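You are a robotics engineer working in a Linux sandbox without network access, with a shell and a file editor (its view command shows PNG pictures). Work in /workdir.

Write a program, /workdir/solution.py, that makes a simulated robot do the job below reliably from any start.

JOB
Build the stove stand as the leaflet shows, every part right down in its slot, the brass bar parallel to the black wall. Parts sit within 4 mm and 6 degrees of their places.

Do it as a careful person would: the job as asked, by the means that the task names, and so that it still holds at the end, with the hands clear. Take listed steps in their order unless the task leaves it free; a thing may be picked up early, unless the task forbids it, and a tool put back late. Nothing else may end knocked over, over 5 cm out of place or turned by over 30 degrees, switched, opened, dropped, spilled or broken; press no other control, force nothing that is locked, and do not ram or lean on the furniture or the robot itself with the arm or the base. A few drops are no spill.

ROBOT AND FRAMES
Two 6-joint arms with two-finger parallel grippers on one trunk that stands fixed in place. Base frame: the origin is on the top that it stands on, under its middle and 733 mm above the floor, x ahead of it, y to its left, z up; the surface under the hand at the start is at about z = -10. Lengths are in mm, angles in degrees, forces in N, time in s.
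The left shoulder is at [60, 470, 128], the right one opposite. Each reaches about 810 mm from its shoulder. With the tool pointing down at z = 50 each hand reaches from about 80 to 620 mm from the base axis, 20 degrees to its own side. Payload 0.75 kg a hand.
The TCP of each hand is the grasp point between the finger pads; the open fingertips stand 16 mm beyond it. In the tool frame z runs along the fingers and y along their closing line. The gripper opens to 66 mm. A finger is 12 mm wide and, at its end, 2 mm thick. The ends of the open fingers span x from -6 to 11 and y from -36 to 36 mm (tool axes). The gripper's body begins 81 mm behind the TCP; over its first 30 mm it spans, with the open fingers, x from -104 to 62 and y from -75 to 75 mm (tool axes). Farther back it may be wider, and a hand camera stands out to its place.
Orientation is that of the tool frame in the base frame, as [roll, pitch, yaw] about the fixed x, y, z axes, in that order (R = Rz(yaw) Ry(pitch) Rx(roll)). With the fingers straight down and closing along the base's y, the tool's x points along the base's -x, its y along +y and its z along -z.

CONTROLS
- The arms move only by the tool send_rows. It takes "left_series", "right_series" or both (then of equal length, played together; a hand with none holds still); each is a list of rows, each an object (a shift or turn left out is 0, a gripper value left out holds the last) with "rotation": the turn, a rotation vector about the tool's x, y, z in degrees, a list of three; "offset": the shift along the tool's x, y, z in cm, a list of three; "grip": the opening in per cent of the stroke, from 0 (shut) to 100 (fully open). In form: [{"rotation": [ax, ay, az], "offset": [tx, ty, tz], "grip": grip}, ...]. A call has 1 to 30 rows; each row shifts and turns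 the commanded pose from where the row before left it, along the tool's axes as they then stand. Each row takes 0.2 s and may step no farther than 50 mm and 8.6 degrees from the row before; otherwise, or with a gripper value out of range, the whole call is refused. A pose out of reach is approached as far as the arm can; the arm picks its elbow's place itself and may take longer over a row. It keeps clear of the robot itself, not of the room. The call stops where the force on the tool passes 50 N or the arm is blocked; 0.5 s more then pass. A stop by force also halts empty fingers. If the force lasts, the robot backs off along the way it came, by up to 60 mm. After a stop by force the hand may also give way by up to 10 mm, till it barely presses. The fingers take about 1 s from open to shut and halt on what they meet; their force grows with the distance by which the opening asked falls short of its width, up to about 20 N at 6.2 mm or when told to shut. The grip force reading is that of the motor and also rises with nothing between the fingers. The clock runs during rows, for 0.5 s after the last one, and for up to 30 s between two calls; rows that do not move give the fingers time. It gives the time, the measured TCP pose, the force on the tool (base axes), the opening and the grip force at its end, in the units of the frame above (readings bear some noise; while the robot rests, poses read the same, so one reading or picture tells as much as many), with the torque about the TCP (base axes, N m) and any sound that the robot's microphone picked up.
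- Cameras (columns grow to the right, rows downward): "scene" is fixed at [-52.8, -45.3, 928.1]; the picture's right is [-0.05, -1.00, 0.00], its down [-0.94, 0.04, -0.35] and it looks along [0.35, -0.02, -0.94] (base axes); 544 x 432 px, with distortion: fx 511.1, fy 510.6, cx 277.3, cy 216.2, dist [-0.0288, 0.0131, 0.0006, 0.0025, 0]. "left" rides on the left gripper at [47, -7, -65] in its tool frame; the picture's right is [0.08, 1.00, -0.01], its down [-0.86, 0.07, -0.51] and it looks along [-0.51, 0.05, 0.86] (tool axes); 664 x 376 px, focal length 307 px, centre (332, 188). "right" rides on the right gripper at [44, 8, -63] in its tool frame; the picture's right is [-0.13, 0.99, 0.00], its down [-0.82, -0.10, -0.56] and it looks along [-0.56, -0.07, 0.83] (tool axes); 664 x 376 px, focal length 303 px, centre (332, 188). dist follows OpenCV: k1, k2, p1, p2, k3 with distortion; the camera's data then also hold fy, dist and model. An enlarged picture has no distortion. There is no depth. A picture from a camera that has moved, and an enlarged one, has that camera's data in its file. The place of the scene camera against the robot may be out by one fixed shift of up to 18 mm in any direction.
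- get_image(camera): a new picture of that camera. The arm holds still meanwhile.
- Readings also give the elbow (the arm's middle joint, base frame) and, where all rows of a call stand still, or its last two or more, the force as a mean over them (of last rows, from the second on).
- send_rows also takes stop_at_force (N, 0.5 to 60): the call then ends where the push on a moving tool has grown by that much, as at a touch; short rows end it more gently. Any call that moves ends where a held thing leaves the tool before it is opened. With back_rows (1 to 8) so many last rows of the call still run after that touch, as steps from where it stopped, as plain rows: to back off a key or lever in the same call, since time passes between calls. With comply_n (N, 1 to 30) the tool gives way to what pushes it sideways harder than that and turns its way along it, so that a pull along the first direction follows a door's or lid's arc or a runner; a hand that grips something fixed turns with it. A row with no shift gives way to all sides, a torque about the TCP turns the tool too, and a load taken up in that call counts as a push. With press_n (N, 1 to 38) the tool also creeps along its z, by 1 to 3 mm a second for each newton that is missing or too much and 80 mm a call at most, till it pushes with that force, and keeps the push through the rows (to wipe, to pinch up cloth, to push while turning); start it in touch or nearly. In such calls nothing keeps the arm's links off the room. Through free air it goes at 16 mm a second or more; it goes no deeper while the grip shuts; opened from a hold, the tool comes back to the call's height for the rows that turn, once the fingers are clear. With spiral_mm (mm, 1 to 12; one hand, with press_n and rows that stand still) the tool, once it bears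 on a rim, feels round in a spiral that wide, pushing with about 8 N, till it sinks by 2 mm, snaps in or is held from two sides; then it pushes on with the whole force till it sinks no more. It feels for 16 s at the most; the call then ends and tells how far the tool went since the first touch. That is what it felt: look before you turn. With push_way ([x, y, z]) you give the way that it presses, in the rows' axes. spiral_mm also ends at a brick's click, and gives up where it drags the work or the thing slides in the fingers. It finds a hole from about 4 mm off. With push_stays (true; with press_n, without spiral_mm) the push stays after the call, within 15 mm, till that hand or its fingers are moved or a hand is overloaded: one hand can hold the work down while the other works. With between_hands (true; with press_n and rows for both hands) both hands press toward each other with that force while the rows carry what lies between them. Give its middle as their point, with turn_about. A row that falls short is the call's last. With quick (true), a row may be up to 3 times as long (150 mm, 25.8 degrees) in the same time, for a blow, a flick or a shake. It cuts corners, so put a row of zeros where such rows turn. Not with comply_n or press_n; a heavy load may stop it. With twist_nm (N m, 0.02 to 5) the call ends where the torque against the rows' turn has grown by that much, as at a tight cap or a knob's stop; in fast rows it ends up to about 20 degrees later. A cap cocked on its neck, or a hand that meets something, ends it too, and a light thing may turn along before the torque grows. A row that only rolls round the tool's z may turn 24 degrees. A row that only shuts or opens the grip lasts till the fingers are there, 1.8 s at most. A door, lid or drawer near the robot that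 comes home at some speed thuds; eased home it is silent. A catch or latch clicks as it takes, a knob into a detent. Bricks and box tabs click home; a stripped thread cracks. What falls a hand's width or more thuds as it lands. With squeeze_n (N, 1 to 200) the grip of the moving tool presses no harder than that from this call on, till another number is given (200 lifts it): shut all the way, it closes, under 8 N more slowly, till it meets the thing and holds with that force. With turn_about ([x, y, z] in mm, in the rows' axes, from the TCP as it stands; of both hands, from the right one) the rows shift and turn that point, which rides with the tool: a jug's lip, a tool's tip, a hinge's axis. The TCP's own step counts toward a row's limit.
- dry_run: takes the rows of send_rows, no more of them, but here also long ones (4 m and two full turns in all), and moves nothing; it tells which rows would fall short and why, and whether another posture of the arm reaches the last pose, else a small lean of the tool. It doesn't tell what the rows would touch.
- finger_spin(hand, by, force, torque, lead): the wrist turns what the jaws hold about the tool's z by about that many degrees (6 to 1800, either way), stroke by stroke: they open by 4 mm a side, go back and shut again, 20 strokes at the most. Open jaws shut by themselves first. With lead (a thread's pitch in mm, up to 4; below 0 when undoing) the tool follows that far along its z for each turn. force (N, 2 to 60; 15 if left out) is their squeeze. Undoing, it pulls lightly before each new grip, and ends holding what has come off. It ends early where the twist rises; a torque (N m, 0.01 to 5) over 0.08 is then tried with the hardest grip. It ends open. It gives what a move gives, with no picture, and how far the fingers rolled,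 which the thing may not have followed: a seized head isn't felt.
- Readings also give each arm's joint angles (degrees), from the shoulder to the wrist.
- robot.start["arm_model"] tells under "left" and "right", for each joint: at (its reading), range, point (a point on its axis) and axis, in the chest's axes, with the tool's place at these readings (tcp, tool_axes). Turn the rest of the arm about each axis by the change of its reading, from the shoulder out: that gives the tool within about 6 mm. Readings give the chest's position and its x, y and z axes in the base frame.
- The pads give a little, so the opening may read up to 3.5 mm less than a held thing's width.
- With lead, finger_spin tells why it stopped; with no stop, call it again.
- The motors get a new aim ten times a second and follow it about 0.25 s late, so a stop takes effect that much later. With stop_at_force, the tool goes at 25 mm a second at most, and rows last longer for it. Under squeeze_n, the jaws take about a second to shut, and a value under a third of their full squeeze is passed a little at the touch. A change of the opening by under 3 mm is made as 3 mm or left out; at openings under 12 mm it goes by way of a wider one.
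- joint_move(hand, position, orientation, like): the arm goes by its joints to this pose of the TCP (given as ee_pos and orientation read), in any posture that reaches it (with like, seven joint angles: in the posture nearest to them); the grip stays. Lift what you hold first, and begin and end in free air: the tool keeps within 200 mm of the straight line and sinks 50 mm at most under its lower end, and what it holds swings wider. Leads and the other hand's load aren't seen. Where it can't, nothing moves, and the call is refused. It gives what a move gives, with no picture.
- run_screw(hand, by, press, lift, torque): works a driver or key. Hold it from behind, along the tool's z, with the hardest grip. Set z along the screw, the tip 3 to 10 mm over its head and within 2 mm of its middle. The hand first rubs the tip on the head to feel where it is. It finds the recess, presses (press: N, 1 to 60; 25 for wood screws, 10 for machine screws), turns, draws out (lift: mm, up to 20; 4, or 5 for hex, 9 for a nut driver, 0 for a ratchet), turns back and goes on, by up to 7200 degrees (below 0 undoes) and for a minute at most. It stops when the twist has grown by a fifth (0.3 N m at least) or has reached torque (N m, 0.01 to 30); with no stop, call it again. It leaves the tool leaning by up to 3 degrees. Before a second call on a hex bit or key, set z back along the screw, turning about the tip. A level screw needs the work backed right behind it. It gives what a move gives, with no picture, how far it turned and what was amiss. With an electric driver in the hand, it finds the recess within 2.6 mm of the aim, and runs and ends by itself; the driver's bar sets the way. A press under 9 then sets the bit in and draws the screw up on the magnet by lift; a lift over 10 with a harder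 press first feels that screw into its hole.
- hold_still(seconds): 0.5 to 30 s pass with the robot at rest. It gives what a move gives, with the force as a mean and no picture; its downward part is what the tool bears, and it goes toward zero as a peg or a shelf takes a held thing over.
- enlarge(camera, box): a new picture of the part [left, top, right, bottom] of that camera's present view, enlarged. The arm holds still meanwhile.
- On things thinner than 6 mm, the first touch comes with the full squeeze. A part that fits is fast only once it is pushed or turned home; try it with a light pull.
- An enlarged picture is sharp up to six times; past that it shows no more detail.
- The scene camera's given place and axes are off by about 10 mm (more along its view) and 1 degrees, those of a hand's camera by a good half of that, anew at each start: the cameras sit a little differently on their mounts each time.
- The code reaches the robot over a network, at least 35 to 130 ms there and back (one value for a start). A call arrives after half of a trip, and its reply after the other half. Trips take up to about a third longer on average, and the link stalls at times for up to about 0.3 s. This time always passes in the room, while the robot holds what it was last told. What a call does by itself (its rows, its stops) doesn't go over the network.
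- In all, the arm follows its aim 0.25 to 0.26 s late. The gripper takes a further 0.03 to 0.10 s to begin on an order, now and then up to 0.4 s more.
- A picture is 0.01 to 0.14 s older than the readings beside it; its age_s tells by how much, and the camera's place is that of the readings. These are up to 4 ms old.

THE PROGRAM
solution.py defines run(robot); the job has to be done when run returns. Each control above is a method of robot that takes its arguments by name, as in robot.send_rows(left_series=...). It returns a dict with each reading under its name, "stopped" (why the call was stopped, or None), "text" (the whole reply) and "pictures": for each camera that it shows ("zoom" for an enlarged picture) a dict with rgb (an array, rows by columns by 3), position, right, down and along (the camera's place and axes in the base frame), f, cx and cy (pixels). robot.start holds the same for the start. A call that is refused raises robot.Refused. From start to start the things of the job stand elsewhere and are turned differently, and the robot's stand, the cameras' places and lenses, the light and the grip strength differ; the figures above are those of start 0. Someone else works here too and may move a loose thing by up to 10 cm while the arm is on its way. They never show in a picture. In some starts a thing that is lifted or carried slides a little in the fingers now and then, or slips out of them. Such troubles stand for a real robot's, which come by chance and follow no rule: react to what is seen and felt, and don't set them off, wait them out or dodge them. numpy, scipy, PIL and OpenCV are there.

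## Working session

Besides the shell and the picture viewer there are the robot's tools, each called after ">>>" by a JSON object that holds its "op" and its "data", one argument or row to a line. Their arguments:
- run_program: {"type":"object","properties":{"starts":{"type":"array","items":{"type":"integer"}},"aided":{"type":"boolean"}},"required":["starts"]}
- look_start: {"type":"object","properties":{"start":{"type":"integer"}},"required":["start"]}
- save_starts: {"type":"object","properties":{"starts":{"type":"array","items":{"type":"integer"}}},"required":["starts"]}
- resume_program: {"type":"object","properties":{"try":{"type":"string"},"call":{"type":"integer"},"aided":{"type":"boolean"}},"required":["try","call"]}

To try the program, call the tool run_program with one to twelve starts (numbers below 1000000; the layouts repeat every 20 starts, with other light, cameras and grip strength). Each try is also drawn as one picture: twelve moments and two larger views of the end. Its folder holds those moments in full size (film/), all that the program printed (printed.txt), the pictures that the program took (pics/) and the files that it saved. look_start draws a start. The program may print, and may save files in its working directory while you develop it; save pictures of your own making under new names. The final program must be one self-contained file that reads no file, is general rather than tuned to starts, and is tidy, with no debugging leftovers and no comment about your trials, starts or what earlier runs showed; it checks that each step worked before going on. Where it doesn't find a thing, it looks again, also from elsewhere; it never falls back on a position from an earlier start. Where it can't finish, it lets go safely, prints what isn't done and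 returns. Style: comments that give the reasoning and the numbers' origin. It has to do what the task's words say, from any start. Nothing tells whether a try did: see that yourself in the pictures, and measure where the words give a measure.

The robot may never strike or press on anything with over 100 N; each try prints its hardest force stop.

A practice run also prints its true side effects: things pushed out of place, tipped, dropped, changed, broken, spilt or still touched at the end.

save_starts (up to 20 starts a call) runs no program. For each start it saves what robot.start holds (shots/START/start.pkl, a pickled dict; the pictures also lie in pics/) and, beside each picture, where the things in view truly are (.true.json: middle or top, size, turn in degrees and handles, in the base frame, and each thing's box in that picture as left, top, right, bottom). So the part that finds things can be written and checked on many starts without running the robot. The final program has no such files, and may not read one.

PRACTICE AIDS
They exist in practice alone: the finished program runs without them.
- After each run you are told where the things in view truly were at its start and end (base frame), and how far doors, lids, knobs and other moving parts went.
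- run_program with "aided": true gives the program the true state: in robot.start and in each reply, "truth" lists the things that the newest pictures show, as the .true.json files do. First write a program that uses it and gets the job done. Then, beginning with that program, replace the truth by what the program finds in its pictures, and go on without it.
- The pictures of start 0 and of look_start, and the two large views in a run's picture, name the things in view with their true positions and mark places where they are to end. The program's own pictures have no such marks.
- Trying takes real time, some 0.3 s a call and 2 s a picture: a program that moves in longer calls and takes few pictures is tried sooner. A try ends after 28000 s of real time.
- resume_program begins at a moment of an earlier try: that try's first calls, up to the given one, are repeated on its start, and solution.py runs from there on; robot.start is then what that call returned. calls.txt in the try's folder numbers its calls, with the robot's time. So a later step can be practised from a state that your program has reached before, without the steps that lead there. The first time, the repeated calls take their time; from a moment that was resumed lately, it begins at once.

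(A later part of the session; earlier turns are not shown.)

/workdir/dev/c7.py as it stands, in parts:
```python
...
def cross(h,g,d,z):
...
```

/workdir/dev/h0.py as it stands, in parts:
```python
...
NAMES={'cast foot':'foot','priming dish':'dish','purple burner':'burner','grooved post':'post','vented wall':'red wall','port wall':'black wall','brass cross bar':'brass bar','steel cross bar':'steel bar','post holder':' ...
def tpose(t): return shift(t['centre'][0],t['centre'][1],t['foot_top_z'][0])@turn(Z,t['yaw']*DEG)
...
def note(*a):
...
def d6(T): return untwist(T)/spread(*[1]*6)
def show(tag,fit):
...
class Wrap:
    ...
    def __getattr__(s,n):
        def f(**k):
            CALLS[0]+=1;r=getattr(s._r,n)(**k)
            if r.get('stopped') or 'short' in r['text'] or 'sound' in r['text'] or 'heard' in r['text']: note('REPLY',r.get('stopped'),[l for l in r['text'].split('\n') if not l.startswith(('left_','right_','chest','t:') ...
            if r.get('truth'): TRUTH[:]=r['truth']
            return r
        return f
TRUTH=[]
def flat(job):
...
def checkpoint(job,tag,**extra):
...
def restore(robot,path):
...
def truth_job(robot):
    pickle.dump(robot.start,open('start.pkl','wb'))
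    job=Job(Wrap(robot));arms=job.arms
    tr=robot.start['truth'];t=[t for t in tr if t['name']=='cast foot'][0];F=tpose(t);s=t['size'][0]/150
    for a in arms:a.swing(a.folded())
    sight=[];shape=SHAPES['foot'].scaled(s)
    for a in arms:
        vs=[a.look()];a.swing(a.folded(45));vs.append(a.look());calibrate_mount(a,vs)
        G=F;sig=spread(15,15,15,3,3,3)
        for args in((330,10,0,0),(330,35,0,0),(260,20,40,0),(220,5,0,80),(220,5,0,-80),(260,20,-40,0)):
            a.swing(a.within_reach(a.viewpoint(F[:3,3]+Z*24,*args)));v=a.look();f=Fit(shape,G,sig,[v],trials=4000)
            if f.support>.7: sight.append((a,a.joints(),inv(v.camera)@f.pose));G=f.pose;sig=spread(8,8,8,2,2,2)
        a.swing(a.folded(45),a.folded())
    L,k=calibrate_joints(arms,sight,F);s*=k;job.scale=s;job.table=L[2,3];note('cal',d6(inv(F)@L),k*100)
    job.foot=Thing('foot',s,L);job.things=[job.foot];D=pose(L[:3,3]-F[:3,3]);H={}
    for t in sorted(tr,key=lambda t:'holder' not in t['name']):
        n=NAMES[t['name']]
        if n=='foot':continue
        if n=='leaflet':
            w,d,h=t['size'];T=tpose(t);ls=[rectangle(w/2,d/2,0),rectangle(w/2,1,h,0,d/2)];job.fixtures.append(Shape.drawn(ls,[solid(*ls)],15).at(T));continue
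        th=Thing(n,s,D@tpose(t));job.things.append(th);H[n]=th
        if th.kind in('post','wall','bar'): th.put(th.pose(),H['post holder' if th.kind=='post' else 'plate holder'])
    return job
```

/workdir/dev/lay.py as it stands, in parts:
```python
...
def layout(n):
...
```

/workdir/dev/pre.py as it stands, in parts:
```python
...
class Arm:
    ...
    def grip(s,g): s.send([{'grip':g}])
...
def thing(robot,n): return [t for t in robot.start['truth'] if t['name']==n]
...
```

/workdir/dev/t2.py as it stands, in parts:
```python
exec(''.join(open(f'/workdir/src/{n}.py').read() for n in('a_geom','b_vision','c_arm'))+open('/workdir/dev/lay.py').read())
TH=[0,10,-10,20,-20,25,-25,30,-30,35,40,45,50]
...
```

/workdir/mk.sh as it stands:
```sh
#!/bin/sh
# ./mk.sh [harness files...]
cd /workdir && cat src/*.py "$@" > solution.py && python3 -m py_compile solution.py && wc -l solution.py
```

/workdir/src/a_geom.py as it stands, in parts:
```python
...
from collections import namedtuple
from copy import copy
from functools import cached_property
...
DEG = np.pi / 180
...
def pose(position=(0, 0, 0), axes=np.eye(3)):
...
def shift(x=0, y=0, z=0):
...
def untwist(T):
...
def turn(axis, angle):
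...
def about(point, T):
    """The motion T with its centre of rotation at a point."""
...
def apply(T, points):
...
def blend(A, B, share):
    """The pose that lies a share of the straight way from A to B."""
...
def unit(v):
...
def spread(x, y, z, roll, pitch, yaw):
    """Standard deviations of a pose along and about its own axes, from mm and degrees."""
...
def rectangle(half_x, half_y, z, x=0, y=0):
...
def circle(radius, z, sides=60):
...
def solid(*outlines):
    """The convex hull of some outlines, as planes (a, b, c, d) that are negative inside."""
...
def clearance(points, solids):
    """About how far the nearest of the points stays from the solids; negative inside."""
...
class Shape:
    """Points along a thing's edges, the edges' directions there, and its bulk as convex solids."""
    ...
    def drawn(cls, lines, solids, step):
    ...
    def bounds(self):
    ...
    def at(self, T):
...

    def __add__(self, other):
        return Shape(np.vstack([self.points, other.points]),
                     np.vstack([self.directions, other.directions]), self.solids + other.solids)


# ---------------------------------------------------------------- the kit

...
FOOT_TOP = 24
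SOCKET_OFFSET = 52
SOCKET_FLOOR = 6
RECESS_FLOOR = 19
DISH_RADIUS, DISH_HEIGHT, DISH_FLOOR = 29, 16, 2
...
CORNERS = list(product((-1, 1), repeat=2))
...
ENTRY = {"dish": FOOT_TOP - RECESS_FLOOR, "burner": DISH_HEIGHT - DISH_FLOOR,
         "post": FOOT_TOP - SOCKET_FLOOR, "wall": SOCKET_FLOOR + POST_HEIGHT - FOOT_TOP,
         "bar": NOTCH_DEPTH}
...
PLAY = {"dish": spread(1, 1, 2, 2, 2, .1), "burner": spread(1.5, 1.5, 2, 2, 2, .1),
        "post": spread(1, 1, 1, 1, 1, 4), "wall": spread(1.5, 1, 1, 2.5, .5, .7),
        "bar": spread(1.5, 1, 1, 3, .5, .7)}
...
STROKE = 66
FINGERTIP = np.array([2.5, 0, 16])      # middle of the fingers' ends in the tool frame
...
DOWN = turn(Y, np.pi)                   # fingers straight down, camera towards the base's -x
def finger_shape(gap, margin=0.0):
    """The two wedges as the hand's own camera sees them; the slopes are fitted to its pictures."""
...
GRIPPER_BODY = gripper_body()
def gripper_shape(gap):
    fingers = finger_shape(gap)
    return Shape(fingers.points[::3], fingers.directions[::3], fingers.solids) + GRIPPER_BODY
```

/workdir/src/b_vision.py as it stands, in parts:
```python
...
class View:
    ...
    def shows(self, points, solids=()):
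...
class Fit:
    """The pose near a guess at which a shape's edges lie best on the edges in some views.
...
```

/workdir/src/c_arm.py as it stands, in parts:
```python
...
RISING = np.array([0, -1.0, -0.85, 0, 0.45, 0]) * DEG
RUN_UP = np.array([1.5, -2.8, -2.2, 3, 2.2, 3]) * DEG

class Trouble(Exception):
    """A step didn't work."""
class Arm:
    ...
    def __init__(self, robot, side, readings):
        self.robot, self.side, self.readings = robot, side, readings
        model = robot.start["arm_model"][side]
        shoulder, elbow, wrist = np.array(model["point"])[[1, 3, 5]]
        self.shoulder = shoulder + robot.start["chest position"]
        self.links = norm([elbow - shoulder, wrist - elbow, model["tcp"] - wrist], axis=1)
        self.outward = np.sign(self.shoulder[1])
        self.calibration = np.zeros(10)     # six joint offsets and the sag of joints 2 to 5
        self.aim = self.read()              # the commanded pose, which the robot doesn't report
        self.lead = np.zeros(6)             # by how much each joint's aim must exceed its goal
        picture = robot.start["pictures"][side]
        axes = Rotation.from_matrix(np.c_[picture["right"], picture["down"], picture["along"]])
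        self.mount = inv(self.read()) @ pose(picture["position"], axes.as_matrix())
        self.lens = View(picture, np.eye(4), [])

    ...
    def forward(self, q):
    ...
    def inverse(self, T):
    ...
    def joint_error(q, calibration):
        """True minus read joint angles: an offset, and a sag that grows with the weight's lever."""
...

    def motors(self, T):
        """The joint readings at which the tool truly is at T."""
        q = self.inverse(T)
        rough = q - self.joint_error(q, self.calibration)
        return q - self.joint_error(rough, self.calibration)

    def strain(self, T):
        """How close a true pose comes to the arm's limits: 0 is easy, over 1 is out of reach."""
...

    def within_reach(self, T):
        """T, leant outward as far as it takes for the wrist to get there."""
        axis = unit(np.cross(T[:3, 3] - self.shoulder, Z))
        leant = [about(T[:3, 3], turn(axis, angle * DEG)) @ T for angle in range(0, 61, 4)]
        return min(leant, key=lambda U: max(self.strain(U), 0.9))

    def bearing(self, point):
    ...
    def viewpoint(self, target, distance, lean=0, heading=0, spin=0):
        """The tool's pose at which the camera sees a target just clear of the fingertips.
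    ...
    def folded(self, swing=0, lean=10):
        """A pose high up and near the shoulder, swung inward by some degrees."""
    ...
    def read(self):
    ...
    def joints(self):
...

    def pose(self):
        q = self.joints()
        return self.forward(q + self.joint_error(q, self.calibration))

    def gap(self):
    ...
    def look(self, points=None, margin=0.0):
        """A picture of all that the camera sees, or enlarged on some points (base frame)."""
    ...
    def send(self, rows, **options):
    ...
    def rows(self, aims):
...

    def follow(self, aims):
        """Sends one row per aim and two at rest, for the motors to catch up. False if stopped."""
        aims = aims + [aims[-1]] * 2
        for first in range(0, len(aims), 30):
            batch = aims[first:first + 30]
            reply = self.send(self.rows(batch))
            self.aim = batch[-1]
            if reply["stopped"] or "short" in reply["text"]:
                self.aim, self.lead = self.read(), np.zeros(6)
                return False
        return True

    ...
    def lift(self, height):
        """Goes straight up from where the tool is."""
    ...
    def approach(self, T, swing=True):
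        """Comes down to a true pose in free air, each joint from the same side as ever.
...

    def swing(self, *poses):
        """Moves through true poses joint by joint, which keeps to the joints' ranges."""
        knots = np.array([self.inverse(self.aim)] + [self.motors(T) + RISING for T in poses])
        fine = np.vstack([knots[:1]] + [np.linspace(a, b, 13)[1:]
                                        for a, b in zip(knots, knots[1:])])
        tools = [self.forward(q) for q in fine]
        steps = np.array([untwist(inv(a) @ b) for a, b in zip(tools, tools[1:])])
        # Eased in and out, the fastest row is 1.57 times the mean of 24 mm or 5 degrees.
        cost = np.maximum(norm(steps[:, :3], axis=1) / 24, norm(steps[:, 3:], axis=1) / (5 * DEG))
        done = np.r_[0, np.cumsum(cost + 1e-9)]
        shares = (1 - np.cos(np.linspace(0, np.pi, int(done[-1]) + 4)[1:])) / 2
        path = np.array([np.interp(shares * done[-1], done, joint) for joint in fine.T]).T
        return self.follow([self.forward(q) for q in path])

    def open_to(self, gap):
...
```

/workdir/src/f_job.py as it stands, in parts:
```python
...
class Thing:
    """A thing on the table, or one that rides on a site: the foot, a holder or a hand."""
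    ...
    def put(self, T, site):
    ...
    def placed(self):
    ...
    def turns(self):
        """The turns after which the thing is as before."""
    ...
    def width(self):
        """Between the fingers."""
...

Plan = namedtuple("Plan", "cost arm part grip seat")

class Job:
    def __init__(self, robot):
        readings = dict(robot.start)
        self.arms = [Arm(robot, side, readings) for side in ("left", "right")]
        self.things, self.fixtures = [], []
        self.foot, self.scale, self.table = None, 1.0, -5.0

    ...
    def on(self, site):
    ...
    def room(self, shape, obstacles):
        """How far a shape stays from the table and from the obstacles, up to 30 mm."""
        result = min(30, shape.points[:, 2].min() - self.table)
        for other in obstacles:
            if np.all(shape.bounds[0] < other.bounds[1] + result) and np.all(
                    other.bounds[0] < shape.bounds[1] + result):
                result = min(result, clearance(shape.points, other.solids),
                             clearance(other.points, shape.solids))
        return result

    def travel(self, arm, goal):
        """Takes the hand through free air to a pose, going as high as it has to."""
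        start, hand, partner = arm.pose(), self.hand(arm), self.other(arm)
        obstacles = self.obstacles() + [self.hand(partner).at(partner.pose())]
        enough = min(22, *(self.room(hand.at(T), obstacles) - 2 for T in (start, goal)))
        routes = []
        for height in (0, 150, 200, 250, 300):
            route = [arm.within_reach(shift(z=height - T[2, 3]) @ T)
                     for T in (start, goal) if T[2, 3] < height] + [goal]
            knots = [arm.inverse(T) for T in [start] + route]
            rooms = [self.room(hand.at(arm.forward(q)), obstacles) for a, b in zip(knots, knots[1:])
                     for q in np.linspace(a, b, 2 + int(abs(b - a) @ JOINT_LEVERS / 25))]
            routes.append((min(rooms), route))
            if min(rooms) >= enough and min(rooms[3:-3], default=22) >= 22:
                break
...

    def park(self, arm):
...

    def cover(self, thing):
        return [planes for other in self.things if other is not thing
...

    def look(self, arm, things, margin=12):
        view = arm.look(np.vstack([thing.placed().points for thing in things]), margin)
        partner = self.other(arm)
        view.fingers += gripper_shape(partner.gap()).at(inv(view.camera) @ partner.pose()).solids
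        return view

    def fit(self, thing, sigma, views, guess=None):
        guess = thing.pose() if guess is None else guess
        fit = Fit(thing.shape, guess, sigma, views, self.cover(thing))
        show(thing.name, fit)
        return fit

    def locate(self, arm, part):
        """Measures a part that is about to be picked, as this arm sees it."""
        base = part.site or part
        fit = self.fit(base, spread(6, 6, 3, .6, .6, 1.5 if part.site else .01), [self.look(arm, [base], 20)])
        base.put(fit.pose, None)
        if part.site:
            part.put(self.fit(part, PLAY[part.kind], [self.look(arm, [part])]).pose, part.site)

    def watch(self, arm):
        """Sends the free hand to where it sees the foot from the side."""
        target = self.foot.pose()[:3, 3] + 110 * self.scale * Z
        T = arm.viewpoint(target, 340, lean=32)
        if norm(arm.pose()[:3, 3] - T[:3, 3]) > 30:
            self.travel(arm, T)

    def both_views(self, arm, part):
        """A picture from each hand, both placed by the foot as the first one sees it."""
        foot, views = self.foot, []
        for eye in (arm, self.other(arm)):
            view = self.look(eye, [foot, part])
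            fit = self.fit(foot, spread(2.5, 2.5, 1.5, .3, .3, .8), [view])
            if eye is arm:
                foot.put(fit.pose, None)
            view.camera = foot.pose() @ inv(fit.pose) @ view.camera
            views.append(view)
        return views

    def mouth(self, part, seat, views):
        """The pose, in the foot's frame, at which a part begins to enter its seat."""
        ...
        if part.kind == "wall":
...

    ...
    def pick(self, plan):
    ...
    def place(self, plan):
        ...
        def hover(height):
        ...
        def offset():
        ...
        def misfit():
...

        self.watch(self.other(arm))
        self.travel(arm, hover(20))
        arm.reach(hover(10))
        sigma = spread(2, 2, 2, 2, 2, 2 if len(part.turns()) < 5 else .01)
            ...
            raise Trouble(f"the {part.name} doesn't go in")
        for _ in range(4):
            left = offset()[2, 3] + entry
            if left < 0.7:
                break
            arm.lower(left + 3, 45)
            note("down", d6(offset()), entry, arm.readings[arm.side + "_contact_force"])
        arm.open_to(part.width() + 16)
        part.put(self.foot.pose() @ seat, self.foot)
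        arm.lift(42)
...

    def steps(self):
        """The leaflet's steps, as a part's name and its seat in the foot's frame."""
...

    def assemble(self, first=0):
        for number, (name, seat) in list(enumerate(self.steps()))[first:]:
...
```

```bash
cd /workdir && cat $(ls -d runs/* | tail -1)/log.txt | sed 's/\[[0-9]*\] //g; s/  */ /g'
```

```text
rep [-0.2 -1.5 1.8 -0.6 -0. 0.1] [ 0.08 -0.13 -0.15 -0.62 0.28 0.14]
rep [ 0.6 0.2 -0. -0.6 -0.3 -0.1] [ 0.29 -0.08 0.13 -0.62 -0.34 0.56]
rep [-0.3 -0.8 -1.1 -0.7 0. -0. ] [ 0.21 0. 0.22 -0.73 -0.22 0.4 ]
rep [-0.3 0.1 1.8 -0.6 0. -0.3] [ 0.28 -0.14 -0.13 -0.62 0.28 0.74]
rep [-1.1 -0.6 2.3 -0.7 -0.1 -0.1] [ 0.24 -0.39 0.15 -0.73 0.14 0.52]
rep [-0.3 -0.1 2.5 -0.5 -0.2 -0.1] [ 0.21 -0.31 -0.01 -0.52 0.12 0.44]
j5+1 [-5.1 -0.9 3.7 -0.6 0.9 -0.2] [ 0.15 -0.55 0.13 -0.61 1.32 0.5 ]
j5+1 [-4.4 -1. 2.5 -0.6 0.8 -0.1] [ 0.14 -0.43 0.18 -0.62 1.06 0.39]
j5+1 [-4.2 -1. 3. -0.6 1. -0.1] [ 0.14 -0.28 -0.14 -0.61 1.43 0.38]
rep [-0.1 -1.6 1.7 -0.6 0.1 0. ] [ 0.06 -0.04 -0.27 -0.62 0.41 0.22]
rep [-0.6 -2. 1.1 -0.6 -0.1 -0. ] [ 0.01 -0.23 0.15 -0.62 -0.01 0.17]
loop [-0.4 -1. 2.7 -0.5 -0.1 -0.1] [ 0.09 -0.28 -0.1 -0.52 0.28 0.33]
loop [-0.8 0. 2.6 -0.5 -0.2 -0.3] [ 0.22 -0.41 0.13 -0.52 0.09 0.66]
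jm [-2.8 0.7 18.9 -0.1 1.5 0.3] [ 0.14 -0.4 -3.08 -0.11 4.98 -0.14]
0.9 
after [-2.2 0.8 -3.4 0.2 0.7 0.1] [ 0.01 0.22 0.33 0.21 0.15 -0.14]
jm [-3.1 0.6 13.6 0.2 2.3 0.2] [-0.01 0.31 -3.12 0.19 5.12 -0.24]
0.9 0.0
right_joint angles: [-1.1, -23.8, 0.0, 97.4, 1.4, 95.5, -0.7]
right_elbow: [-7.0, -469.0, 426.8]
chest position: [-0.2, 0.0, 128.1]
chest axes: [[1.0, 0.0, 0.0], [0.0, 1.0, 0.0], [0.0, 0.0, 1.0]]
after [-1.6 0.2 -3.1 0.1 0.6 -0. ] [-0.02 0.25 0.22 0.1 0.13 -0.05]
sym [-1.7 0.8 -3.4 0.3 0.6 -0.1] [-0.03 0.25 0.29 0.31 0.06 -0.01]
sym [-1.4 3.3 -3.6 0.3 0.6 -0.3] [0.29 0.32 0.22 0.32 0.06 0.5 ]
sym [-1.1 1. -2.1 0.1 0.4 -0. ] [0.08 0.16 0.16 0.1 0.07 0.06]
sym [-1.1 2.3 -3. 0.3 0.5 -0.3] [0.16 0.28 0.17 0.31 0.06 0.38]
sym [-1.5 1.7 -2.8 0.1 0.6 0.1] [0.17 0.26 0.16 0.1 0.19 0.05]
sym [-0. 1.7 -3.4 0.2 0.7 0.1] [ 0.13 0.64 -0.32 0.21 0.38 -0.03]
ease [-1.5 1.9 -2.1 0.2 0.5 -0. ] [0.15 0.16 0.18 0.21 0.17 0.1 ]
ease [-2. 0.6 -2.2 0.2 0.5 0.1] [-0.01 0.07 0.33 0.21 0.1 -0.17]
ease [-1.4 1.4 -2.1 0.3 0.5 -0. ] [ 0.05 0.17 0.15 0.31 0.18 -0.04]
ease [-3. 1.1 -5.7 0.1 0.9 -0. ] [ 0.1 0.33 0.63 0.11 -0.05 0.07]
ease [-2.2 0.4 -2.3 0.3 0.4 -0.1] [-0.08 -0.03 0.51 0.31 -0.07 -0.06]
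ease [-2.3 0.3 -4.4 0.1 0.7 -0. ] [-0.01 0.26 0.47 0.1 -0.03 -0.03]
```

```bash
cd /workdir; cat > dev/x4.py <<'EOF'
def run(robot):
    job,ex=restore(robot,'/workdir/runs/011_start29/ck54.pkl');arm=job.arms[0];w=arm.robot;rd=arm.readings;arm.lead=np.zeros(6)
    arm.lift(30)
    T=shift(160,50,130)@turn(Z,-82*DEG)@DOWN;arm.swing(shift(z=30)@T);g=arm.motors(T);R=arm.forward(g)
    def E(tag): note(tag,(d6(inv(R)@arm.read())*[-1,1,-1,-1,1,-1]).round(1),((arm.joints()-g)/DEG).round(2))
    for i in range(6): arm.approach(T);E('rep')
    arm.lead[4]=DEG
    for i in range(3): arm.approach(T);E('j5+1')
    arm.lead[4]=0
    for i in range(8): arm.approach(T,False);E('noswing')
    for i in range(1):
        t=rd['t'];r=w.joint_move(hand='left',position=(T[:3,3]+Z*30).tolist(),orientation=Rotation.from_matrix(T[:3,:3]).as_euler('xyz',degrees=True).tolist(),like=rd['left_joint angles']);rd.update(r);E('jm')
        arm.aim=shift(z=30)@T;arm.approach(T);E('after')
    for i in range(6):
        aims=[arm.forward(g+s*RUN_UP) for s in(.25,.5,.75,1,1,.75,.5,.25,0,0,0,0)];arm.follow(aims);E('sym')
EOF
./mk.sh dev/h0.py dev/x4.py
```

```text
1163 solution.py
```

>>> {"op": "resume_program", "data": {
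  "try": "011_start29",
  "call": 54
}}

```text
start 29: the program ran to its end; ended at 175 s after 27 calls; force stops 0; side effects: ss post0 is still touched; picture: runs/018_start29/film.png
truly, at the start (base frame, mm): cast foot middle [213.0, -1.0, 11.0], turned -172.0 degrees; priming dish middle [361.0, -5.0, 7.0], turned -85.0 degrees; purple burner middle [267.0, 259.0, 16.0], turned -93.0 degrees; grooved post middle [398.0, 334.0, 48.0], turned 87.0 degrees; grooved post middle [396.0, 288.0, 48.0], turned 87.0 degrees; grooved post middle [394.0, 242.0, 48.0], turned 87.0 degrees; grooved post middle [391.0, 196.0, 48.0], turned 87.0 degrees; vented wall middle [306.0, -318.0, 37.0], turned -168.0 degrees; vented wall middle [298.0, -283.0, 37.0], turned -168.0 degrees; vented wall middle [291.0, -249.0, 37.0], turned -168.0 degrees; port wall middle [284.0, -217.0, 37.0], turned -168.0 degrees; brass cross bar middle [269.0, -147.0, 21.0], turned -168.0 degrees; steel cross bar middle [276.0, -181.0, 21.0], turned -168.0 degrees; plate holder middle [287.0, -232.0, 9.0], turned -78.0 degrees; post holder middle [395.0, 265.0, 10.0], turned -93.0 degrees; leaflet middle [558.0, -17.0, 130.0], turned -95.0 degrees
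truly, at the end (base frame, mm): cast foot middle [213.0, -1.0, 11.0], turned -172.0 degrees; priming dish middle [361.0, -5.0, 7.0], turned -85.0 degrees; purple burner middle [267.0, 259.0, 16.0], turned -93.0 degrees; grooved post middle [162.0, 56.0, 96.0], turned 8.0 degrees; grooved post middle [392.0, 289.0, 48.0], turned 89.0 degrees; grooved post middle [391.0, 243.0, 48.0], turned 89.0 degrees; grooved post middle [390.0, 197.0, 48.0], turned 89.0 degrees; vented wall middle [306.0, -318.0, 37.0], turned -168.0 degrees; vented wall middle [298.0, -283.0, 37.0], turned -168.0 degrees; vented wall middle [291.0, -249.0, 37.0], turned -168.0 degrees; port wall middle [284.0, -217.0, 37.0], turned -168.0 degrees; brass cross bar middle [269.0, -147.0, 21.0], turned -168.0 degrees; steel cross bar middle [276.0, -181.0, 21.0], turned -168.0 degrees; plate holder middle [287.0, -232.0, 9.0], turned -78.0 degrees; post holder middle [392.0, 266.0, 10.0], turned -91.0 degrees; leaflet middle [558.0, -17.0, 130.0], turned -95.0 degrees
```

```bash
cd /workdir && cat $(ls -d runs/* | tail -1)/log.txt | sed 's/\[[0-9]*\] //g; s/  */ /g'
```

```text
rep [-1. 3.5 3.2 0.7 -0.3 0.1] [ 0.18 -0.51 0.12 0.65 -0.04 -0.05]
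rep [ 0.2 2.6 2.8 0.7 -0.2 0.1] [ 0.04 -0.22 -0.23 0.66 0.12 -0.19]
rep [-0.3 3.2 3.3 0.7 -0.1 -0. ] [ 0.11 -0.27 -0.26 0.68 0.29 -0.01]
rep [-0. 4.4 3.2 0.7 -0.2 0.1] [ 0.27 -0.24 -0.29 0.67 0.19 0.05]
rep [ 0.3 1.6 2.7 0.6 -0.3 0.2] [-0.04 -0.28 -0.12 0.54 -0.01 -0.34]
rep [ 1.1 4.5 2.4 0.7 -0.1 0.2] [ 0.27 0.08 -0.58 0.68 0.27 -0.06]
j5+1 [-3.3 3. 2.3 0.4 0.8 0.2] [ 0.23 -0.18 -0.19 0.5 1.07 -0.05]
j5+1 [-2.7 2.7 2.3 0.3 0.9 0.2] [ 0.22 0.01 -0.47 0.41 1.27 -0.03]
j5+1 [-3.7 2.6 1.8 0.4 0.8 -0.1] [ 0.18 -0.23 -0.01 0.51 0.94 0.2 ]
noswing [-0.3 4.4 1.6 0.6 -0.4 -0. ] [ 0.34 -0.34 0.18 0.55 -0.36 0.23]
noswing [-1. 4.2 1.3 0.6 -0.1 0.3] [ 0.31 -0.27 0.14 0.58 -0.08 -0.1 ]
noswing [-0.3 4.8 2.5 0.5 -0.1 0.4] [ 0.42 -0.17 -0.24 0.48 0.21 -0.06]
noswing [ 0.9 5.2 4.7 0.6 -0.2 0.3] [ 0.4 -0.09 -0.8 0.56 0.57 0.01]
noswing [ 0. 5. 3.8 0.6 -0.1 0.2] [ 0.39 -0.16 -0.52 0.58 0.46 0.09]
noswing [-0.8 5.5 3. 0.7 -0.2 0.1] [ 0.44 -0.34 -0.09 0.67 0.1 0.21]
noswing [-0.4 5.6 3.1 0.8 -0.3 0.2] [ 0.4 -0.34 -0.11 0.76 0.01 0.06]
noswing [-0.2 5.3 3.7 0.7 -0.3 0.3] [ 0.4 -0.33 -0.24 0.65 0.14 -0.02]
jm [ 3.1 -4.1 21.6 -0.2 -0. 1.9] [-0.53 -0.27 -3.79 -0.2 4.05 -2.35]
after [-1.5 1.6 -1.8 -0. 0.5 -0. ] [0.22 0.13 0.17 0.06 0.16 0.22]
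sym [-2.3 1.8 -2.3 0.3 0.7 -0.1] [0.1 0.11 0.28 0.39 0.22 0.13]
sym [-1.7 1.4 -3.7 0.2 0.5 -0.2] [ 0.1 0.15 0.5 0.27 -0.23 0.25]
sym [-1. 0.5 -5.3 -0.1 0.8 -0.1] [ 0.1 0.55 0.24 0. -0.02 0.2 ]
sym [-1.7 3. -3. -0. 0.6 -0.2] [0.4 0.26 0.21 0.09 0.08 0.59]
sym [-2.1 1.9 -3.3 0.2 0.6 0.1] [ 0.17 0.15 0.44 0.27 -0.06 0.02]
sym [-2.3 2.8 -1.8 0.2 0.5 -0. ] [ 0.3 -0.01 0.35 0.27 0.08 0.25]
```

```bash
cd /workdir && python3 - <<'EOF'
p='src/c_arm.py';t=open(p).read()
a=t.index("    def follow(");b=t.index("    def swing(")
t=t[:a]+'''    def reset_aim(self):
        """Rows are relative to the commanded pose; this is the one control that sets it outright."""
        keys = {"position": "_ee_pos", "orientation": "_orientation", "like": "_joint angles"}
        self.aim = self.read()
        with suppress(self.robot.Refused):
            self.readings.update(self.robot.joint_move(
                hand=self.side, **{k: self.readings[self.side + v] for k, v in keys.items()}))

    def follow(self, aims):
        """Sends one row per aim and one at rest, for the motors to catch up. False if stopped."""
        aims = aims + aims[-1:]
        for first in range(0, len(aims), 30):
            batch = aims[first:first + 30]
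            reply = self.send(self.rows(batch))
            self.aim = batch[-1]
            if reply["stopped"] or "short by" in reply["text"]:
                self.reset_aim()
                return False
        return True

    @staticmethod
    def line(A, B, speed):
        """Aims along the straight way from A to B at a speed in mm/s; a row lasts 0.2 s."""
        way = untwist(inv(A) @ B)
        count = int(np.ceil(max(norm(way[:3]) / (0.2 * speed), norm(way[3:]) / (5 * DEG), 0.1)))
        return [blend(A, B, (i + 1) / count) for i in range(count)]

    def lower(self, depth, speed=35):
        """Moves the aim straight down, which keeps the joints' friction as approach() left it."""
        end = self.forward(self.motors(shift(z=-depth) @ self.corrected(self.inverse(self.aim))))
        return self.follow(self.line(self.aim, end, speed))

    def lift(self, height):
        """Goes straight up from where the tool is."""
        ends = [self.forward(self.motors(T) + RISING)
                for T in (self.pose(), self.within_reach(shift(z=height) @ self.pose(), 1))]
        return self.follow(self.line(self.aim, ends[0], 80) + self.line(*ends, 50))

    def approach(self, end, run_up):
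        """Comes down to some joint aims in free air, each joint from the same side as ever.

        Friction then leaves the joints equally short each time, and the lead makes up for it.
        """
        aims = [self.forward(end + share * run_up) for share in (1, 0.7, 0.4, 0.17, 0)]
        if not self.follow(self.line(self.aim, aims[0], 130) + aims):
            raise Trouble(f"the {self.side} arm was stopped")

    def reach(self, T):
        self.approach(self.motors(T) + self.lead, RUN_UP)
        self.lead = np.clip(self.lead + 0.4 * (self.motors(T) - self.joints()), -DEG, DEG)

    def align(self, T, point, misfit):
        """Repeats the approach until misfit(), in which 1 stands for the play, is small enough.

        The first joint scatters most, so once it is near it is left stuck. The wrist then steers
        the point (tool frame) sideways and turns it about the vertical.
        """
        def error(U):
            return np.r_[(apply(U, point) - apply(T, point))[:2], untwist(U @ inv(T))[5]]

        goal = self.motors(T)
        for _ in range(2):
            if abs(self.joints() - goal)[0] > 0.3 * DEG:
                self.reach(T)
        slopes = np.array([(error(self.corrected(goal + 1e-4 * e)) - error(self.corrected(goal)))
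                           / 1e-4 for e in np.eye(6)]).T
        end = np.r_[self.joints()[0], (goal + self.lead)[1:]]
        expected = slopes[:, 0] * (end - goal)[0]
        for attempt in range(10):
            if misfit() < 0.75 + 0.07 * attempt and abs((self.pose() - T)[2, 3]) < 4:
                break
            end[3:] -= np.clip(np.linalg.solve(slopes[:, 3:], expected), -DEG, DEG)
            self.approach(end, RUN_UP * (0, 1, 1, 1, 1, 1))
            note("  align", error(self.pose()) * (1, 1, 1 / DEG), (self.pose() - T)[2, 3], misfit())
            expected = error(self.pose()) * max(0.35, 0.7 - 0.15 * attempt)

    def drag(self, path):
        """Pulls along true poses. The soft wrist is aimed ahead by as much as it gives way."""
        lead = self.lead.copy()
        for T in path + path[-1:]:
            if not self.follow(self.line(self.aim, self.forward(self.motors(T) + lead), 50)):
                break
            lead[3:] = np.clip(lead + 0.8 * (self.motors(T) - self.joints()), -12 * DEG, 12 * DEG)[3:]
            note("drag", d6(inv(T) @ self.pose()), lead / DEG, self.readings[self.side + "_contact_force"])

'''+t[b:]
t=t.replace('''    def pose(self):
        q = self.joints()
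        return self.forward(q + self.joint_error(q, self.calibration))
''','''    def pose(self):
        return self.corrected(self.joints())
''').replace('''    def motors(self, T):''','''    def corrected(self, q):
        """Where the tool truly is at some joint readings."""
        return self.forward(q + self.joint_error(q, self.calibration))

    def motors(self, T):''').replace("def within_reach(self, T):","def within_reach(self, T, strain=0.85):").replace("max(self.strain(U), 0.9)","max(self.strain(U), strain)")
t=t.replace("self.lead = np.zeros(6)             # by","self.lead = LEAD.copy()             # by").replace('''RUN_UP = np''','''LEAD = np.array([-0.15, -0.2, -0.3, -0.2, -0.1, -0.15]) * DEG
RUN_UP = np''')
open(p,'w').write(t)

p='src/a_geom.py';t=open(p).read()
t=t.replace("from copy","from contextlib import suppress\nfrom copy").replace("SOCKET_FLOOR = 6","SOCKET_FLOOR = 5").replace("RECESS_FLOOR = 19","RECESS_FLOOR = 18")
t+='''

def bulk(*outlines):
    return Shape.drawn(outlines, [solid(*outlines)], 15)


# The robot's own standing parts: the scene camera's pole with its base, which leans back from the
# origin, and each arm's base plate and column.
ROBOT_STANDS = [bulk(circle(60, -10, 12), circle(45, 130, 12)),
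                bulk(circle(30, 130, 12), circle(30, 450, 12) - 80 * X)] + [
    shape.at(shift(y=side * 470)) for side in (-1, 1) for shape in (
        bulk(rectangle(155, 123, -10, 5), rectangle(155, 123, 15, 5)),
        bulk(circle(75, 0, 12), circle(75, 170, 12)).at(shift(60)))]
'''
open(p,'w').write(t)

p='src/f_job.py';t=open(p).read()
t=t.replace("self.things, self.fixtures = [], []","self.things, self.fixtures = [], list(ROBOT_STANDS)")
a=t.index("    def cover(");b=t.index("    def mouth(")
t=t[:a]+'''    def look(self, arm, things, margin=12):
        view = arm.look(np.vstack([thing.placed().points for thing in things]), margin)
        partner = self.other(arm)
        view.fingers += gripper_shape(partner.gap()).at(inv(view.camera) @ partner.pose()).solids
        return view

    def fit(self, thing, sigma, views, without=None):
        """Fits a thing together with the parts that sit in it."""
        riders = [part for part in self.on(thing) if part is not without]
        shape = sum((part.shape.at(part.local).thinned(3) for part in riders), thing.shape)
        cover = [planes for other in self.things if other is not thing and other not in riders
                 for planes in other.placed().solids]
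        fit = Fit(shape, thing.pose(), sigma, views, cover)
        show(thing.name, fit)
        return fit

    def locate(self, arm, part):
        """Measures a part that is about to be picked, as this arm sees it."""
        base = part.site or part
        fit = self.fit(base, spread(6, 6, 3, .6, .6, 1.5 if part.site else .01), [self.look(arm, [base, part], 20)])
        base.put(fit.pose, None)
        if part.site:
            part.put(self.fit(part, PLAY[part.kind], [self.look(arm, [part])]).pose, part.site)

    def watch(self, plan):
        """Sends the free hand to where it sees the part over its seat, and a plate not edge-on."""
        arm, part = self.other(plan.arm), plan.part
        mouth = self.foot.pose() @ shift(z=ENTRY[part.kind] * self.scale + 5) @ plan.seat
        busy = gripper_shape(20).at(mouth @ plan.grip)
        points = apply(mouth, part.shape.points[::5])
        target = apply(mouth, part.height / 2 * Z)
        obstacles = self.obstacles(part) + [busy]
        cover = [planes for shape in obstacles for planes in shape.solids]

        def merit(T):
            eye = (T @ arm.mount)[:3, 3]
            if arm.strain(T) > 0.9 or self.room(gripper_shape(STROKE).at(T), obstacles) < 30:
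                return -np.inf
            view = arm.lens.moved(T @ arm.mount, finger_shape(STROKE, 3).at(inv(arm.mount)).solids)
            facing = abs(unit(eye - target) @ mouth[:3, 1]) if len(part.turns()) == 2 else 1
            return (view.shows(points, cover).mean() + min(facing, 0.55)
                    + 0.5 * view.shows(self.foot.placed().points[::5]).mean())

        middle = (target + self.foot.pose()[:3, 3] + 100 * Z) / 2
        choices = [arm.viewpoint(middle, 340, lean, heading)
                   for lean, heading in product((42, 30, 18), (0, -25, 25, -50, 50))]
        best = max(choices + [arm.folded(45)], key=merit)
        note("watch", merit(best), merit(arm.pose()))
        if merit(best) > merit(arm.pose()) + 0.15:
            self.travel(arm, best)

    def both_views(self, arm, part):
        """A picture from each hand, both placed by the stand as the first one sees it."""
        foot, views = self.foot, []
        for eye in (arm, self.other(arm)):
            view = self.look(eye, [foot, part, *self.on(foot)])
            fit = self.fit(foot, spread(2.5, 2.5, 1.5, .3, .3, .8), [view], without=part)
            if eye is arm:
                foot.put(fit.pose, None)
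            view.camera = foot.pose() @ inv(fit.pose) @ view.camera
            views.append(view)
        return views

'''+t[b:]
a=t.index("        for _ in range(4):\n            left");b=t.index("        arm.open_to(part.width() + 16)")
t=t[:a]+'''        for _ in range(4):
            left = offset()[2, 3] + entry
            if left > 0:
                arm.lower(left + 4, 45)
                note("down", d6(offset()), entry, arm.readings[arm.side + "_contact_force"])
            if offset()[2, 3] + entry < 2 or offset()[2, 3] + entry > left - 1:
                break
'''+t[b:]
t=t.replace("        self.watch(self.other(arm))\n        self.travel(arm, hover(20))","        self.watch(plan)\n        self.travel(arm, hover(15))")
t=t.replace("arm.reach(hover(10))","arm.reach(hover(7))")
a=t.index("    def steps(")
t=t[:a]+'''    # ---- sliding the foot

    def stretch(self, foot, steps):
        """By how many mm the farthest of some seats overtaxes the arm that fetches its part."""
        result, pitch = -np.inf, 20 * DEG
        for name, seat in steps:
            part = self.supply(name)[0]
            arm = min(self.arms, key=lambda arm: norm(part.pose()[:3, 3] - arm.shoulder))
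            top = apply(foot @ seat, (ENTRY[part.kind] * self.scale + part.height + 10) * Z)
            ways = np.array([(foot @ seat @ R)[:3, 0] for R in part.turns()])
            wrists = top + arm.links[2] * (np.cos(pitch) * Z + np.sin(pitch) * ways)
            result = max(result, norm(wrists - arm.shoulder, axis=1).min() - EASY_REACH)
        return result

    def hook(self, arm, foot, socket):
        """The tool's pose with the shut fingers in a socket, as deep as their wedge allows."""
        T = turn(Z, arm.bearing(apply(foot, socket))) @ DOWN
        T = arm.within_reach(pose(apply(foot, socket)) @ T, 0.3)
        return pose(apply(foot, socket), T[:3, :3]) @ pose(-FINGERTIP)

    def best_drag(self, steps):
        """The straight pull at a socket that helps most: the socket, and the foot's poses."""
        s, start = self.scale, self.foot.pose()
        obstacles = self.obstacles(self.foot, *self.on(self.foot))
        outline = bulk(rectangle(75 * s, 75 * s, 5), rectangle(75 * s, 75 * s, 12))
        margin = min(15, distance(outline.at(start), obstacles) - 1)
        options = []
        for (i, j), angle in product(CORNERS, np.arange(0, 360, 15) * DEG):
            socket = np.array([i * SOCKET_OFFSET, j * SOCKET_OFFSET, FOOT_TOP - 11]) * s
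            step, path = 10 * np.array([np.cos(angle), np.sin(angle), 0]), [start]
            while len(path) < 20:
                # A flat thing that is pulled at one point swings round behind it like a trailer.
                point = apply(path[-1], socket)
                lever = (point - path[-1][:3, 3]) * (1, 1, 0)
                swing = np.cross(lever, step)[2] / ((90 * s) ** 2 + lever @ lever)
                path = path + [pose(step) @ about(point, turn(Z, swing)) @ path[-1]]
                if distance(outline.at(path[-1]), obstacles) < margin:
                    break
                options.append((max(self.stretch(path[-1], steps), -12) + 0.5 * len(path), socket, path))
        return min(options, key=lambda option: option[0], default=(np.inf, None, None))

    def bring_foot_in_reach(self, steps):
        """Slides the foot, which is too heavy to lift, till both arms can work all over it."""
        foot = self.foot
        for _ in range(5):
            now = self.stretch(foot.pose(), steps)
            note("stretch", now)
            if now < 8:
                return
            then, socket, path = self.best_drag(steps)
            note("DRAG", now, then, socket, path and d6(inv(path[0]) @ path[-1]))
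            if then > now - 5:
                return
            path = path[:9]     # the forecast is rough, so look again after 80 mm
            arm = min(self.arms, key=lambda arm: norm(apply(path[0], socket) - arm.shoulder))
            self.park(self.other(arm))
            self.travel(arm, shift(z=50) @ self.hook(arm, path[0], socket))
            foot.put(self.fit(foot, spread(4, 4, 2, .4, .4, 1), [self.look(arm, [foot])]).pose, None)
            hooks = [self.hook(arm, foot.pose() @ inv(path[0]) @ T, socket) for T in path]
            arm.open_to(0)
            arm.reach(shift(z=17) @ hooks[0])
            arm.align(shift(z=17) @ hooks[0], FINGERTIP, lambda: norm((arm.pose() - hooks[0])[:2, 3]) / 2)
            arm.lower((arm.pose() - hooks[0])[2, 3])
            arm.drag(hooks[1:])
            moved = (apply(arm.pose(), FINGERTIP) - apply(path[-1], socket)) * (1, 1, 0)
            foot.put(pose(moved) @ path[-1], None)
            arm.lift(50)
            arm.open_to(STROKE)
            self.travel(arm, arm.within_reach(arm.viewpoint(foot.pose()[:3, 3], 290, 10)))
            foot.put(self.fit(foot, spread(8, 8, 2, .4, .4, 7), [self.look(arm, [foot], 30)]).pose, None)

    # ---- the leaflet's steps

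    def supply(self, name):
        return [t for t in self.things if t.name == name and t.site is not self.foot]

'''+t[a:]
a=t.index("    def assemble(")
t=t[:a]+'''    def assemble(self, steps):
        while steps:
            name, seat = steps[0]
            checkpoint(self, name, steps=steps)
            if name == "post" and len(self.supply(name)) == 4:
                self.bring_foot_in_reach(steps)
            plan = self.plan(self.supply(name), seat)
            note("PLAN", name, plan.arm.side, plan.cost, np.arccos(-plan.grip[2, 2]) / DEG)
            self.park(self.other(plan.arm)) if plan.part.site is None else self.watch(plan)
            self.pick(plan)
            self.place(plan)
            steps = steps[1:]
'''
a=t.index("        result = min(30, shape");b=t.index("    def travel")
t=t[:a]+"        return min(shape.points[:, 2].min() - self.table, distance(shape, obstacles))\n\n"+t[b:]
t=t.replace('Plan = named','EASY_REACH = 580        # from the shoulder to the wrist, with the elbow still bent by 36 degrees\nPlan = named')
open(p,'w').write(t)
p='src/a_geom.py';t=open(p).read()
t=t.replace('''    def __add__(self''','''    def thinned(self, step):
        return Shape(self.points[::step], self.directions[::step], self.solids)

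    def __add__(self''')
t=t.replace('''    fingers = finger_shape(gap)
    return Shape(fingers.points[::3], fingers.directions[::3], fingers.solids) + GRIPPER_BODY''','''    return finger_shape(gap).thinned(3) + GRIPPER_BODY''')
t=t.replace('''# ---------------------------------------------------------------- the kit''','''def distance(shape, others):
    """How far a shape stays from some others, up to 30 mm."""
    result = 30
    for other in others:
        if np.all(np.maximum(shape.bounds[0] - other.bounds[1],
                             other.bounds[0] - shape.bounds[1]) < 30):
            result = min(result, clearance(shape.points, other.solids),
                         clearance(other.points, shape.solids))
    return result


# ---------------------------------------------------------------- the kit''')
open(p,'w').write(t)
p='dev/h0.py';t=open(p).read()
t=t.replace("for a in arms:a.swing(a.folded())","for a in arms:a.reset_aim();a.swing(a.folded())")
t=t.replace("if r.get('truth'): TRUTH[:]=r['truth']","""for t in r.get('truth') or []:
                k=t['name'];c=np.r_[t['centre'],t['tilt']]
                if k not in('grooved post','vented wall','leaflet'):
                    if k in TRUTH and norm(TRUTH[k]-c)>8 and max(c[2],TRUTH[k][2])<30: note('TRUTHMOVE',k,TRUTH[k],c,t['yaw'])
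                    TRUTH[k]=c""").replace("TRUTH=[]","TRUTH={}")
t=t.replace("('left_','right_','chest','t:')","('left_','right_','chest','t:','left joints','right joints')")
open(p,'w').write(t)
EOF
cat > dev/x5.py <<'EOF'
def run(robot):
    job=truth_job(robot)
    try: job.assemble(job.steps());print('done')
    except Trouble as e: print(e)
EOF
./mk.sh dev/h0.py dev/x5.py
cat > dev/t3.py <<'EOF'
# offline planning on the true layouts
import sys,glob
exec(''.join(open(f).read() for f in sorted(glob.glob('/workdir/src/*.py')))+open('/workdir/dev/h0.py').read()+open('/workdir/dev/lay.py').read())
note=lambda *a:None
for n in (map(int,sys.argv[1:]) if sys.argv[1:] else range(20)):
    st,tr=layout(n)
    class Rb: start=st
    job=Job(Rb);t=[t for t in tr if t['name']=='cast foot'][0];s=job.scale=t['size'][0]/150;job.foot=Thing('foot',s,tpose(t));job.table=tpose(t)[2,3];job.things=[job.foot]
    for t in tr:
        k=NAMES[t['name']]
        if k=='leaflet': w,d,h=t['size'];job.fixtures.append(bulk(rectangle(w/2,d/2,0),rectangle(w/2,1,h,0,d/2)).at(tpose(t)))
        elif k!='foot': job.things.append(Thing(k,s,tpose(t)))
    steps=job.steps();o=f'{n}: ';t0=time.time()
    try:
      while steps:
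        name,seat=steps[0]
        if len(steps)==10:
            for _ in range(5):
                now=job.stretch(job.foot.pose(),steps);o+=f'[{now:.0f}]'
                if now<8:break
                then,so,path=job.best_drag(steps)
                if then>now-5:break
                job.foot.put(path[:9][-1],None)
            o+=str(job.foot.pose()[:2,3].round())
        p=job.plan(job.supply(name),seat);p.part.put(job.foot.pose()@p.seat,job.foot);steps=steps[1:]
        o+=f" {p.arm.side[0]}{np.arcsin(p.grip[2,0])/DEG:.0f}/{p.cost:.1f}"
    except (Trouble,IndexError) as e:o+=' '+str(e)
    print(o,f'{time.time()-t0:.0f}s')
EOF
python3 dev/t3.py
```

```text
1295 solution.py
0:  l-0/0.1 r8/0.2[4][267. -64.] l24/1.0 l-16/0.9 l-0/0.1 l-0/0.0 r-0/0.1 r-0/0.0 r-0/0.0 r-0/0.0 r-0/0.0 r-0/0.1 0s
1:  r8/0.3 r-0/0.0[141][104][45][-6][247. -20.] l16/0.8 l-0/0.0 l-8/0.5 l-0/0.0 r16/0.6 r-0/0.0 r-0/0.1 r8/0.2 r-0/0.0 r-0/0.1 1s
2:  l-0/0.0 l-0/0.0[21][-15][248. -17.] l16/0.5 l-8/0.3 l-0/0.0 l-0/0.0 r16/0.4 r8/0.2 r-0/0.1 r-0/0.0 r-0/0.4 r-0/0.2 1s
3:  l-0/0.0 r8/0.2[76][-2][192.   1.] l-8/0.2 l-0/0.1 l-0/0.0 list index out of range 1s
4:  l8/0.2 l-0/0.0[-10][233.   3.] l-8/0.2 l-0/0.1 l-0/0.0 l-0/0.0 r16/0.5 r-0/0.2 r-0/0.1 r-0/0.1 r-0/0.1 r-0/0.1 0s
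5:  l-0/0.0 l-0/0.0[20][-12][186.  35.] l-0/0.0 l-0/0.0 l-0/0.0 l-0/0.0 r-16/1.2 r16/0.4 r-0/0.1 r-0/0.2 r-0/0.1 r-0/0.1 1s
6:  l8/0.1 l-0/0.0[1][276.  18.] l-8/0.2 l-8/0.2 l-0/0.0 l-0/0.0 r24/0.9 r16/0.8 r-0/0.0 r-0/0.0 r-0/0.1 r-0/0.1 0s
7:  l-0/0.0 l-0/0.1[-13][193. -54.] l-16/0.9 l-16/0.8 l16/0.5 l24/1.8 r-0/0.1 r-0/0.0 r-0/0.0 r-0/0.0 r-0/0.0 r-0/0.1 0s
8:  l-0/0.0 l-0/0.0[77][80][5][260.  28.] l8/0.1 l-0/0.0 l-0/0.0 l-0/0.0 r24/0.9 r16/0.4 r-0/0.1 r-0/0.0 r-0/0.1 r-0/0.1 1s
9:  r-0/0.0 l-0/0.0[-20][213.  -1.] l-8/0.2 l-0/0.1 l-0/0.0 l-0/0.0 r8/0.3 r-0/0.1 r-0/0.1 r-0/0.0 r-0/0.1 r-0/0.1 0s
10:  l-0/0.0 r16/0.3[-26][285. -26.] l-16/0.6 l-16/0.6 l-0/0.0 l-0/0.0 r8/0.2 r8/0.2 r16/0.4 r-0/0.1 r-0/0.1 r-0/0.1 0s
11:  no arm can bring the dish to its place 0s
12:  l-0/0.0 r8/0.6[-23][240.   3.] l-8/0.2 l-8/0.2 l-0/0.0 l-0/0.0 r8/0.4 r8/0.2 r-0/0.0 r-0/0.0 r-0/0.1 r-0/0.0 0s
13:  r-0/0.0 l24/1.0[92][18][-16][305. -14.] l16/0.6 l-16/0.6 l-0/0.0 l-0/0.0 r16/0.4 r8/0.4 r-0/0.0 r-0/0.0 r-0/0.0 r-0/0.1 2s
14:  r-0/0.0 r-8/0.2[52][11][-14][176. -37.] r-8/0.2 l8/0.2 l8/0.4 l-0/0.0 r-0/0.0 r-0/0.0 r-0/0.0 r-0/0.2 r-0/0.1 r-0/0.0 2s
15:  r16/1.0 l8/0.0[64][-17][241.   1.] l-8/0.3 l-8/0.2 l-0/0.0 l-0/0.0 r16/0.5 r8/0.3 list index out of range 1s
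16:  l-0/0.1 l8/0.3[59][33][330. -11.] l32/1.7 l16/0.5 l8/0.2 l-0/0.0 r-32/4.2 r16/0.6 r8/0.3 r-0/0.2 r8/0.3 r8/0.2 1s
17:  l-0/0.0 l8/0.1[129][54][32][-1][202.  22.] l-0/0.0 l-0/0.0 l-0/0.0 l-0/0.0 r16/1.2 r8/0.2 r-0/0.1 r-0/0.0 r-0/0.2 r-0/0.2 2s
18:  l8/0.1 l-0/0.0[27][-13][269.  -7.] l16/0.5 l-8/0.2 l-0/0.0 l-0/0.0 r16/0.4 r-8/0.2 r-0/0.1 r-0/0.0 r-0/0.1 r-0/0.2 1s
19:  l-0/0.0 l-0/0.1[58][-5][287. -16.] l16/0.8 l-0/0.0 l-8/0.4 l-0/0.0 r16/0.6 r8/0.2 r-0/0.1 r-0/0.0 r-0/0.3 r-0/0.1 1s
```

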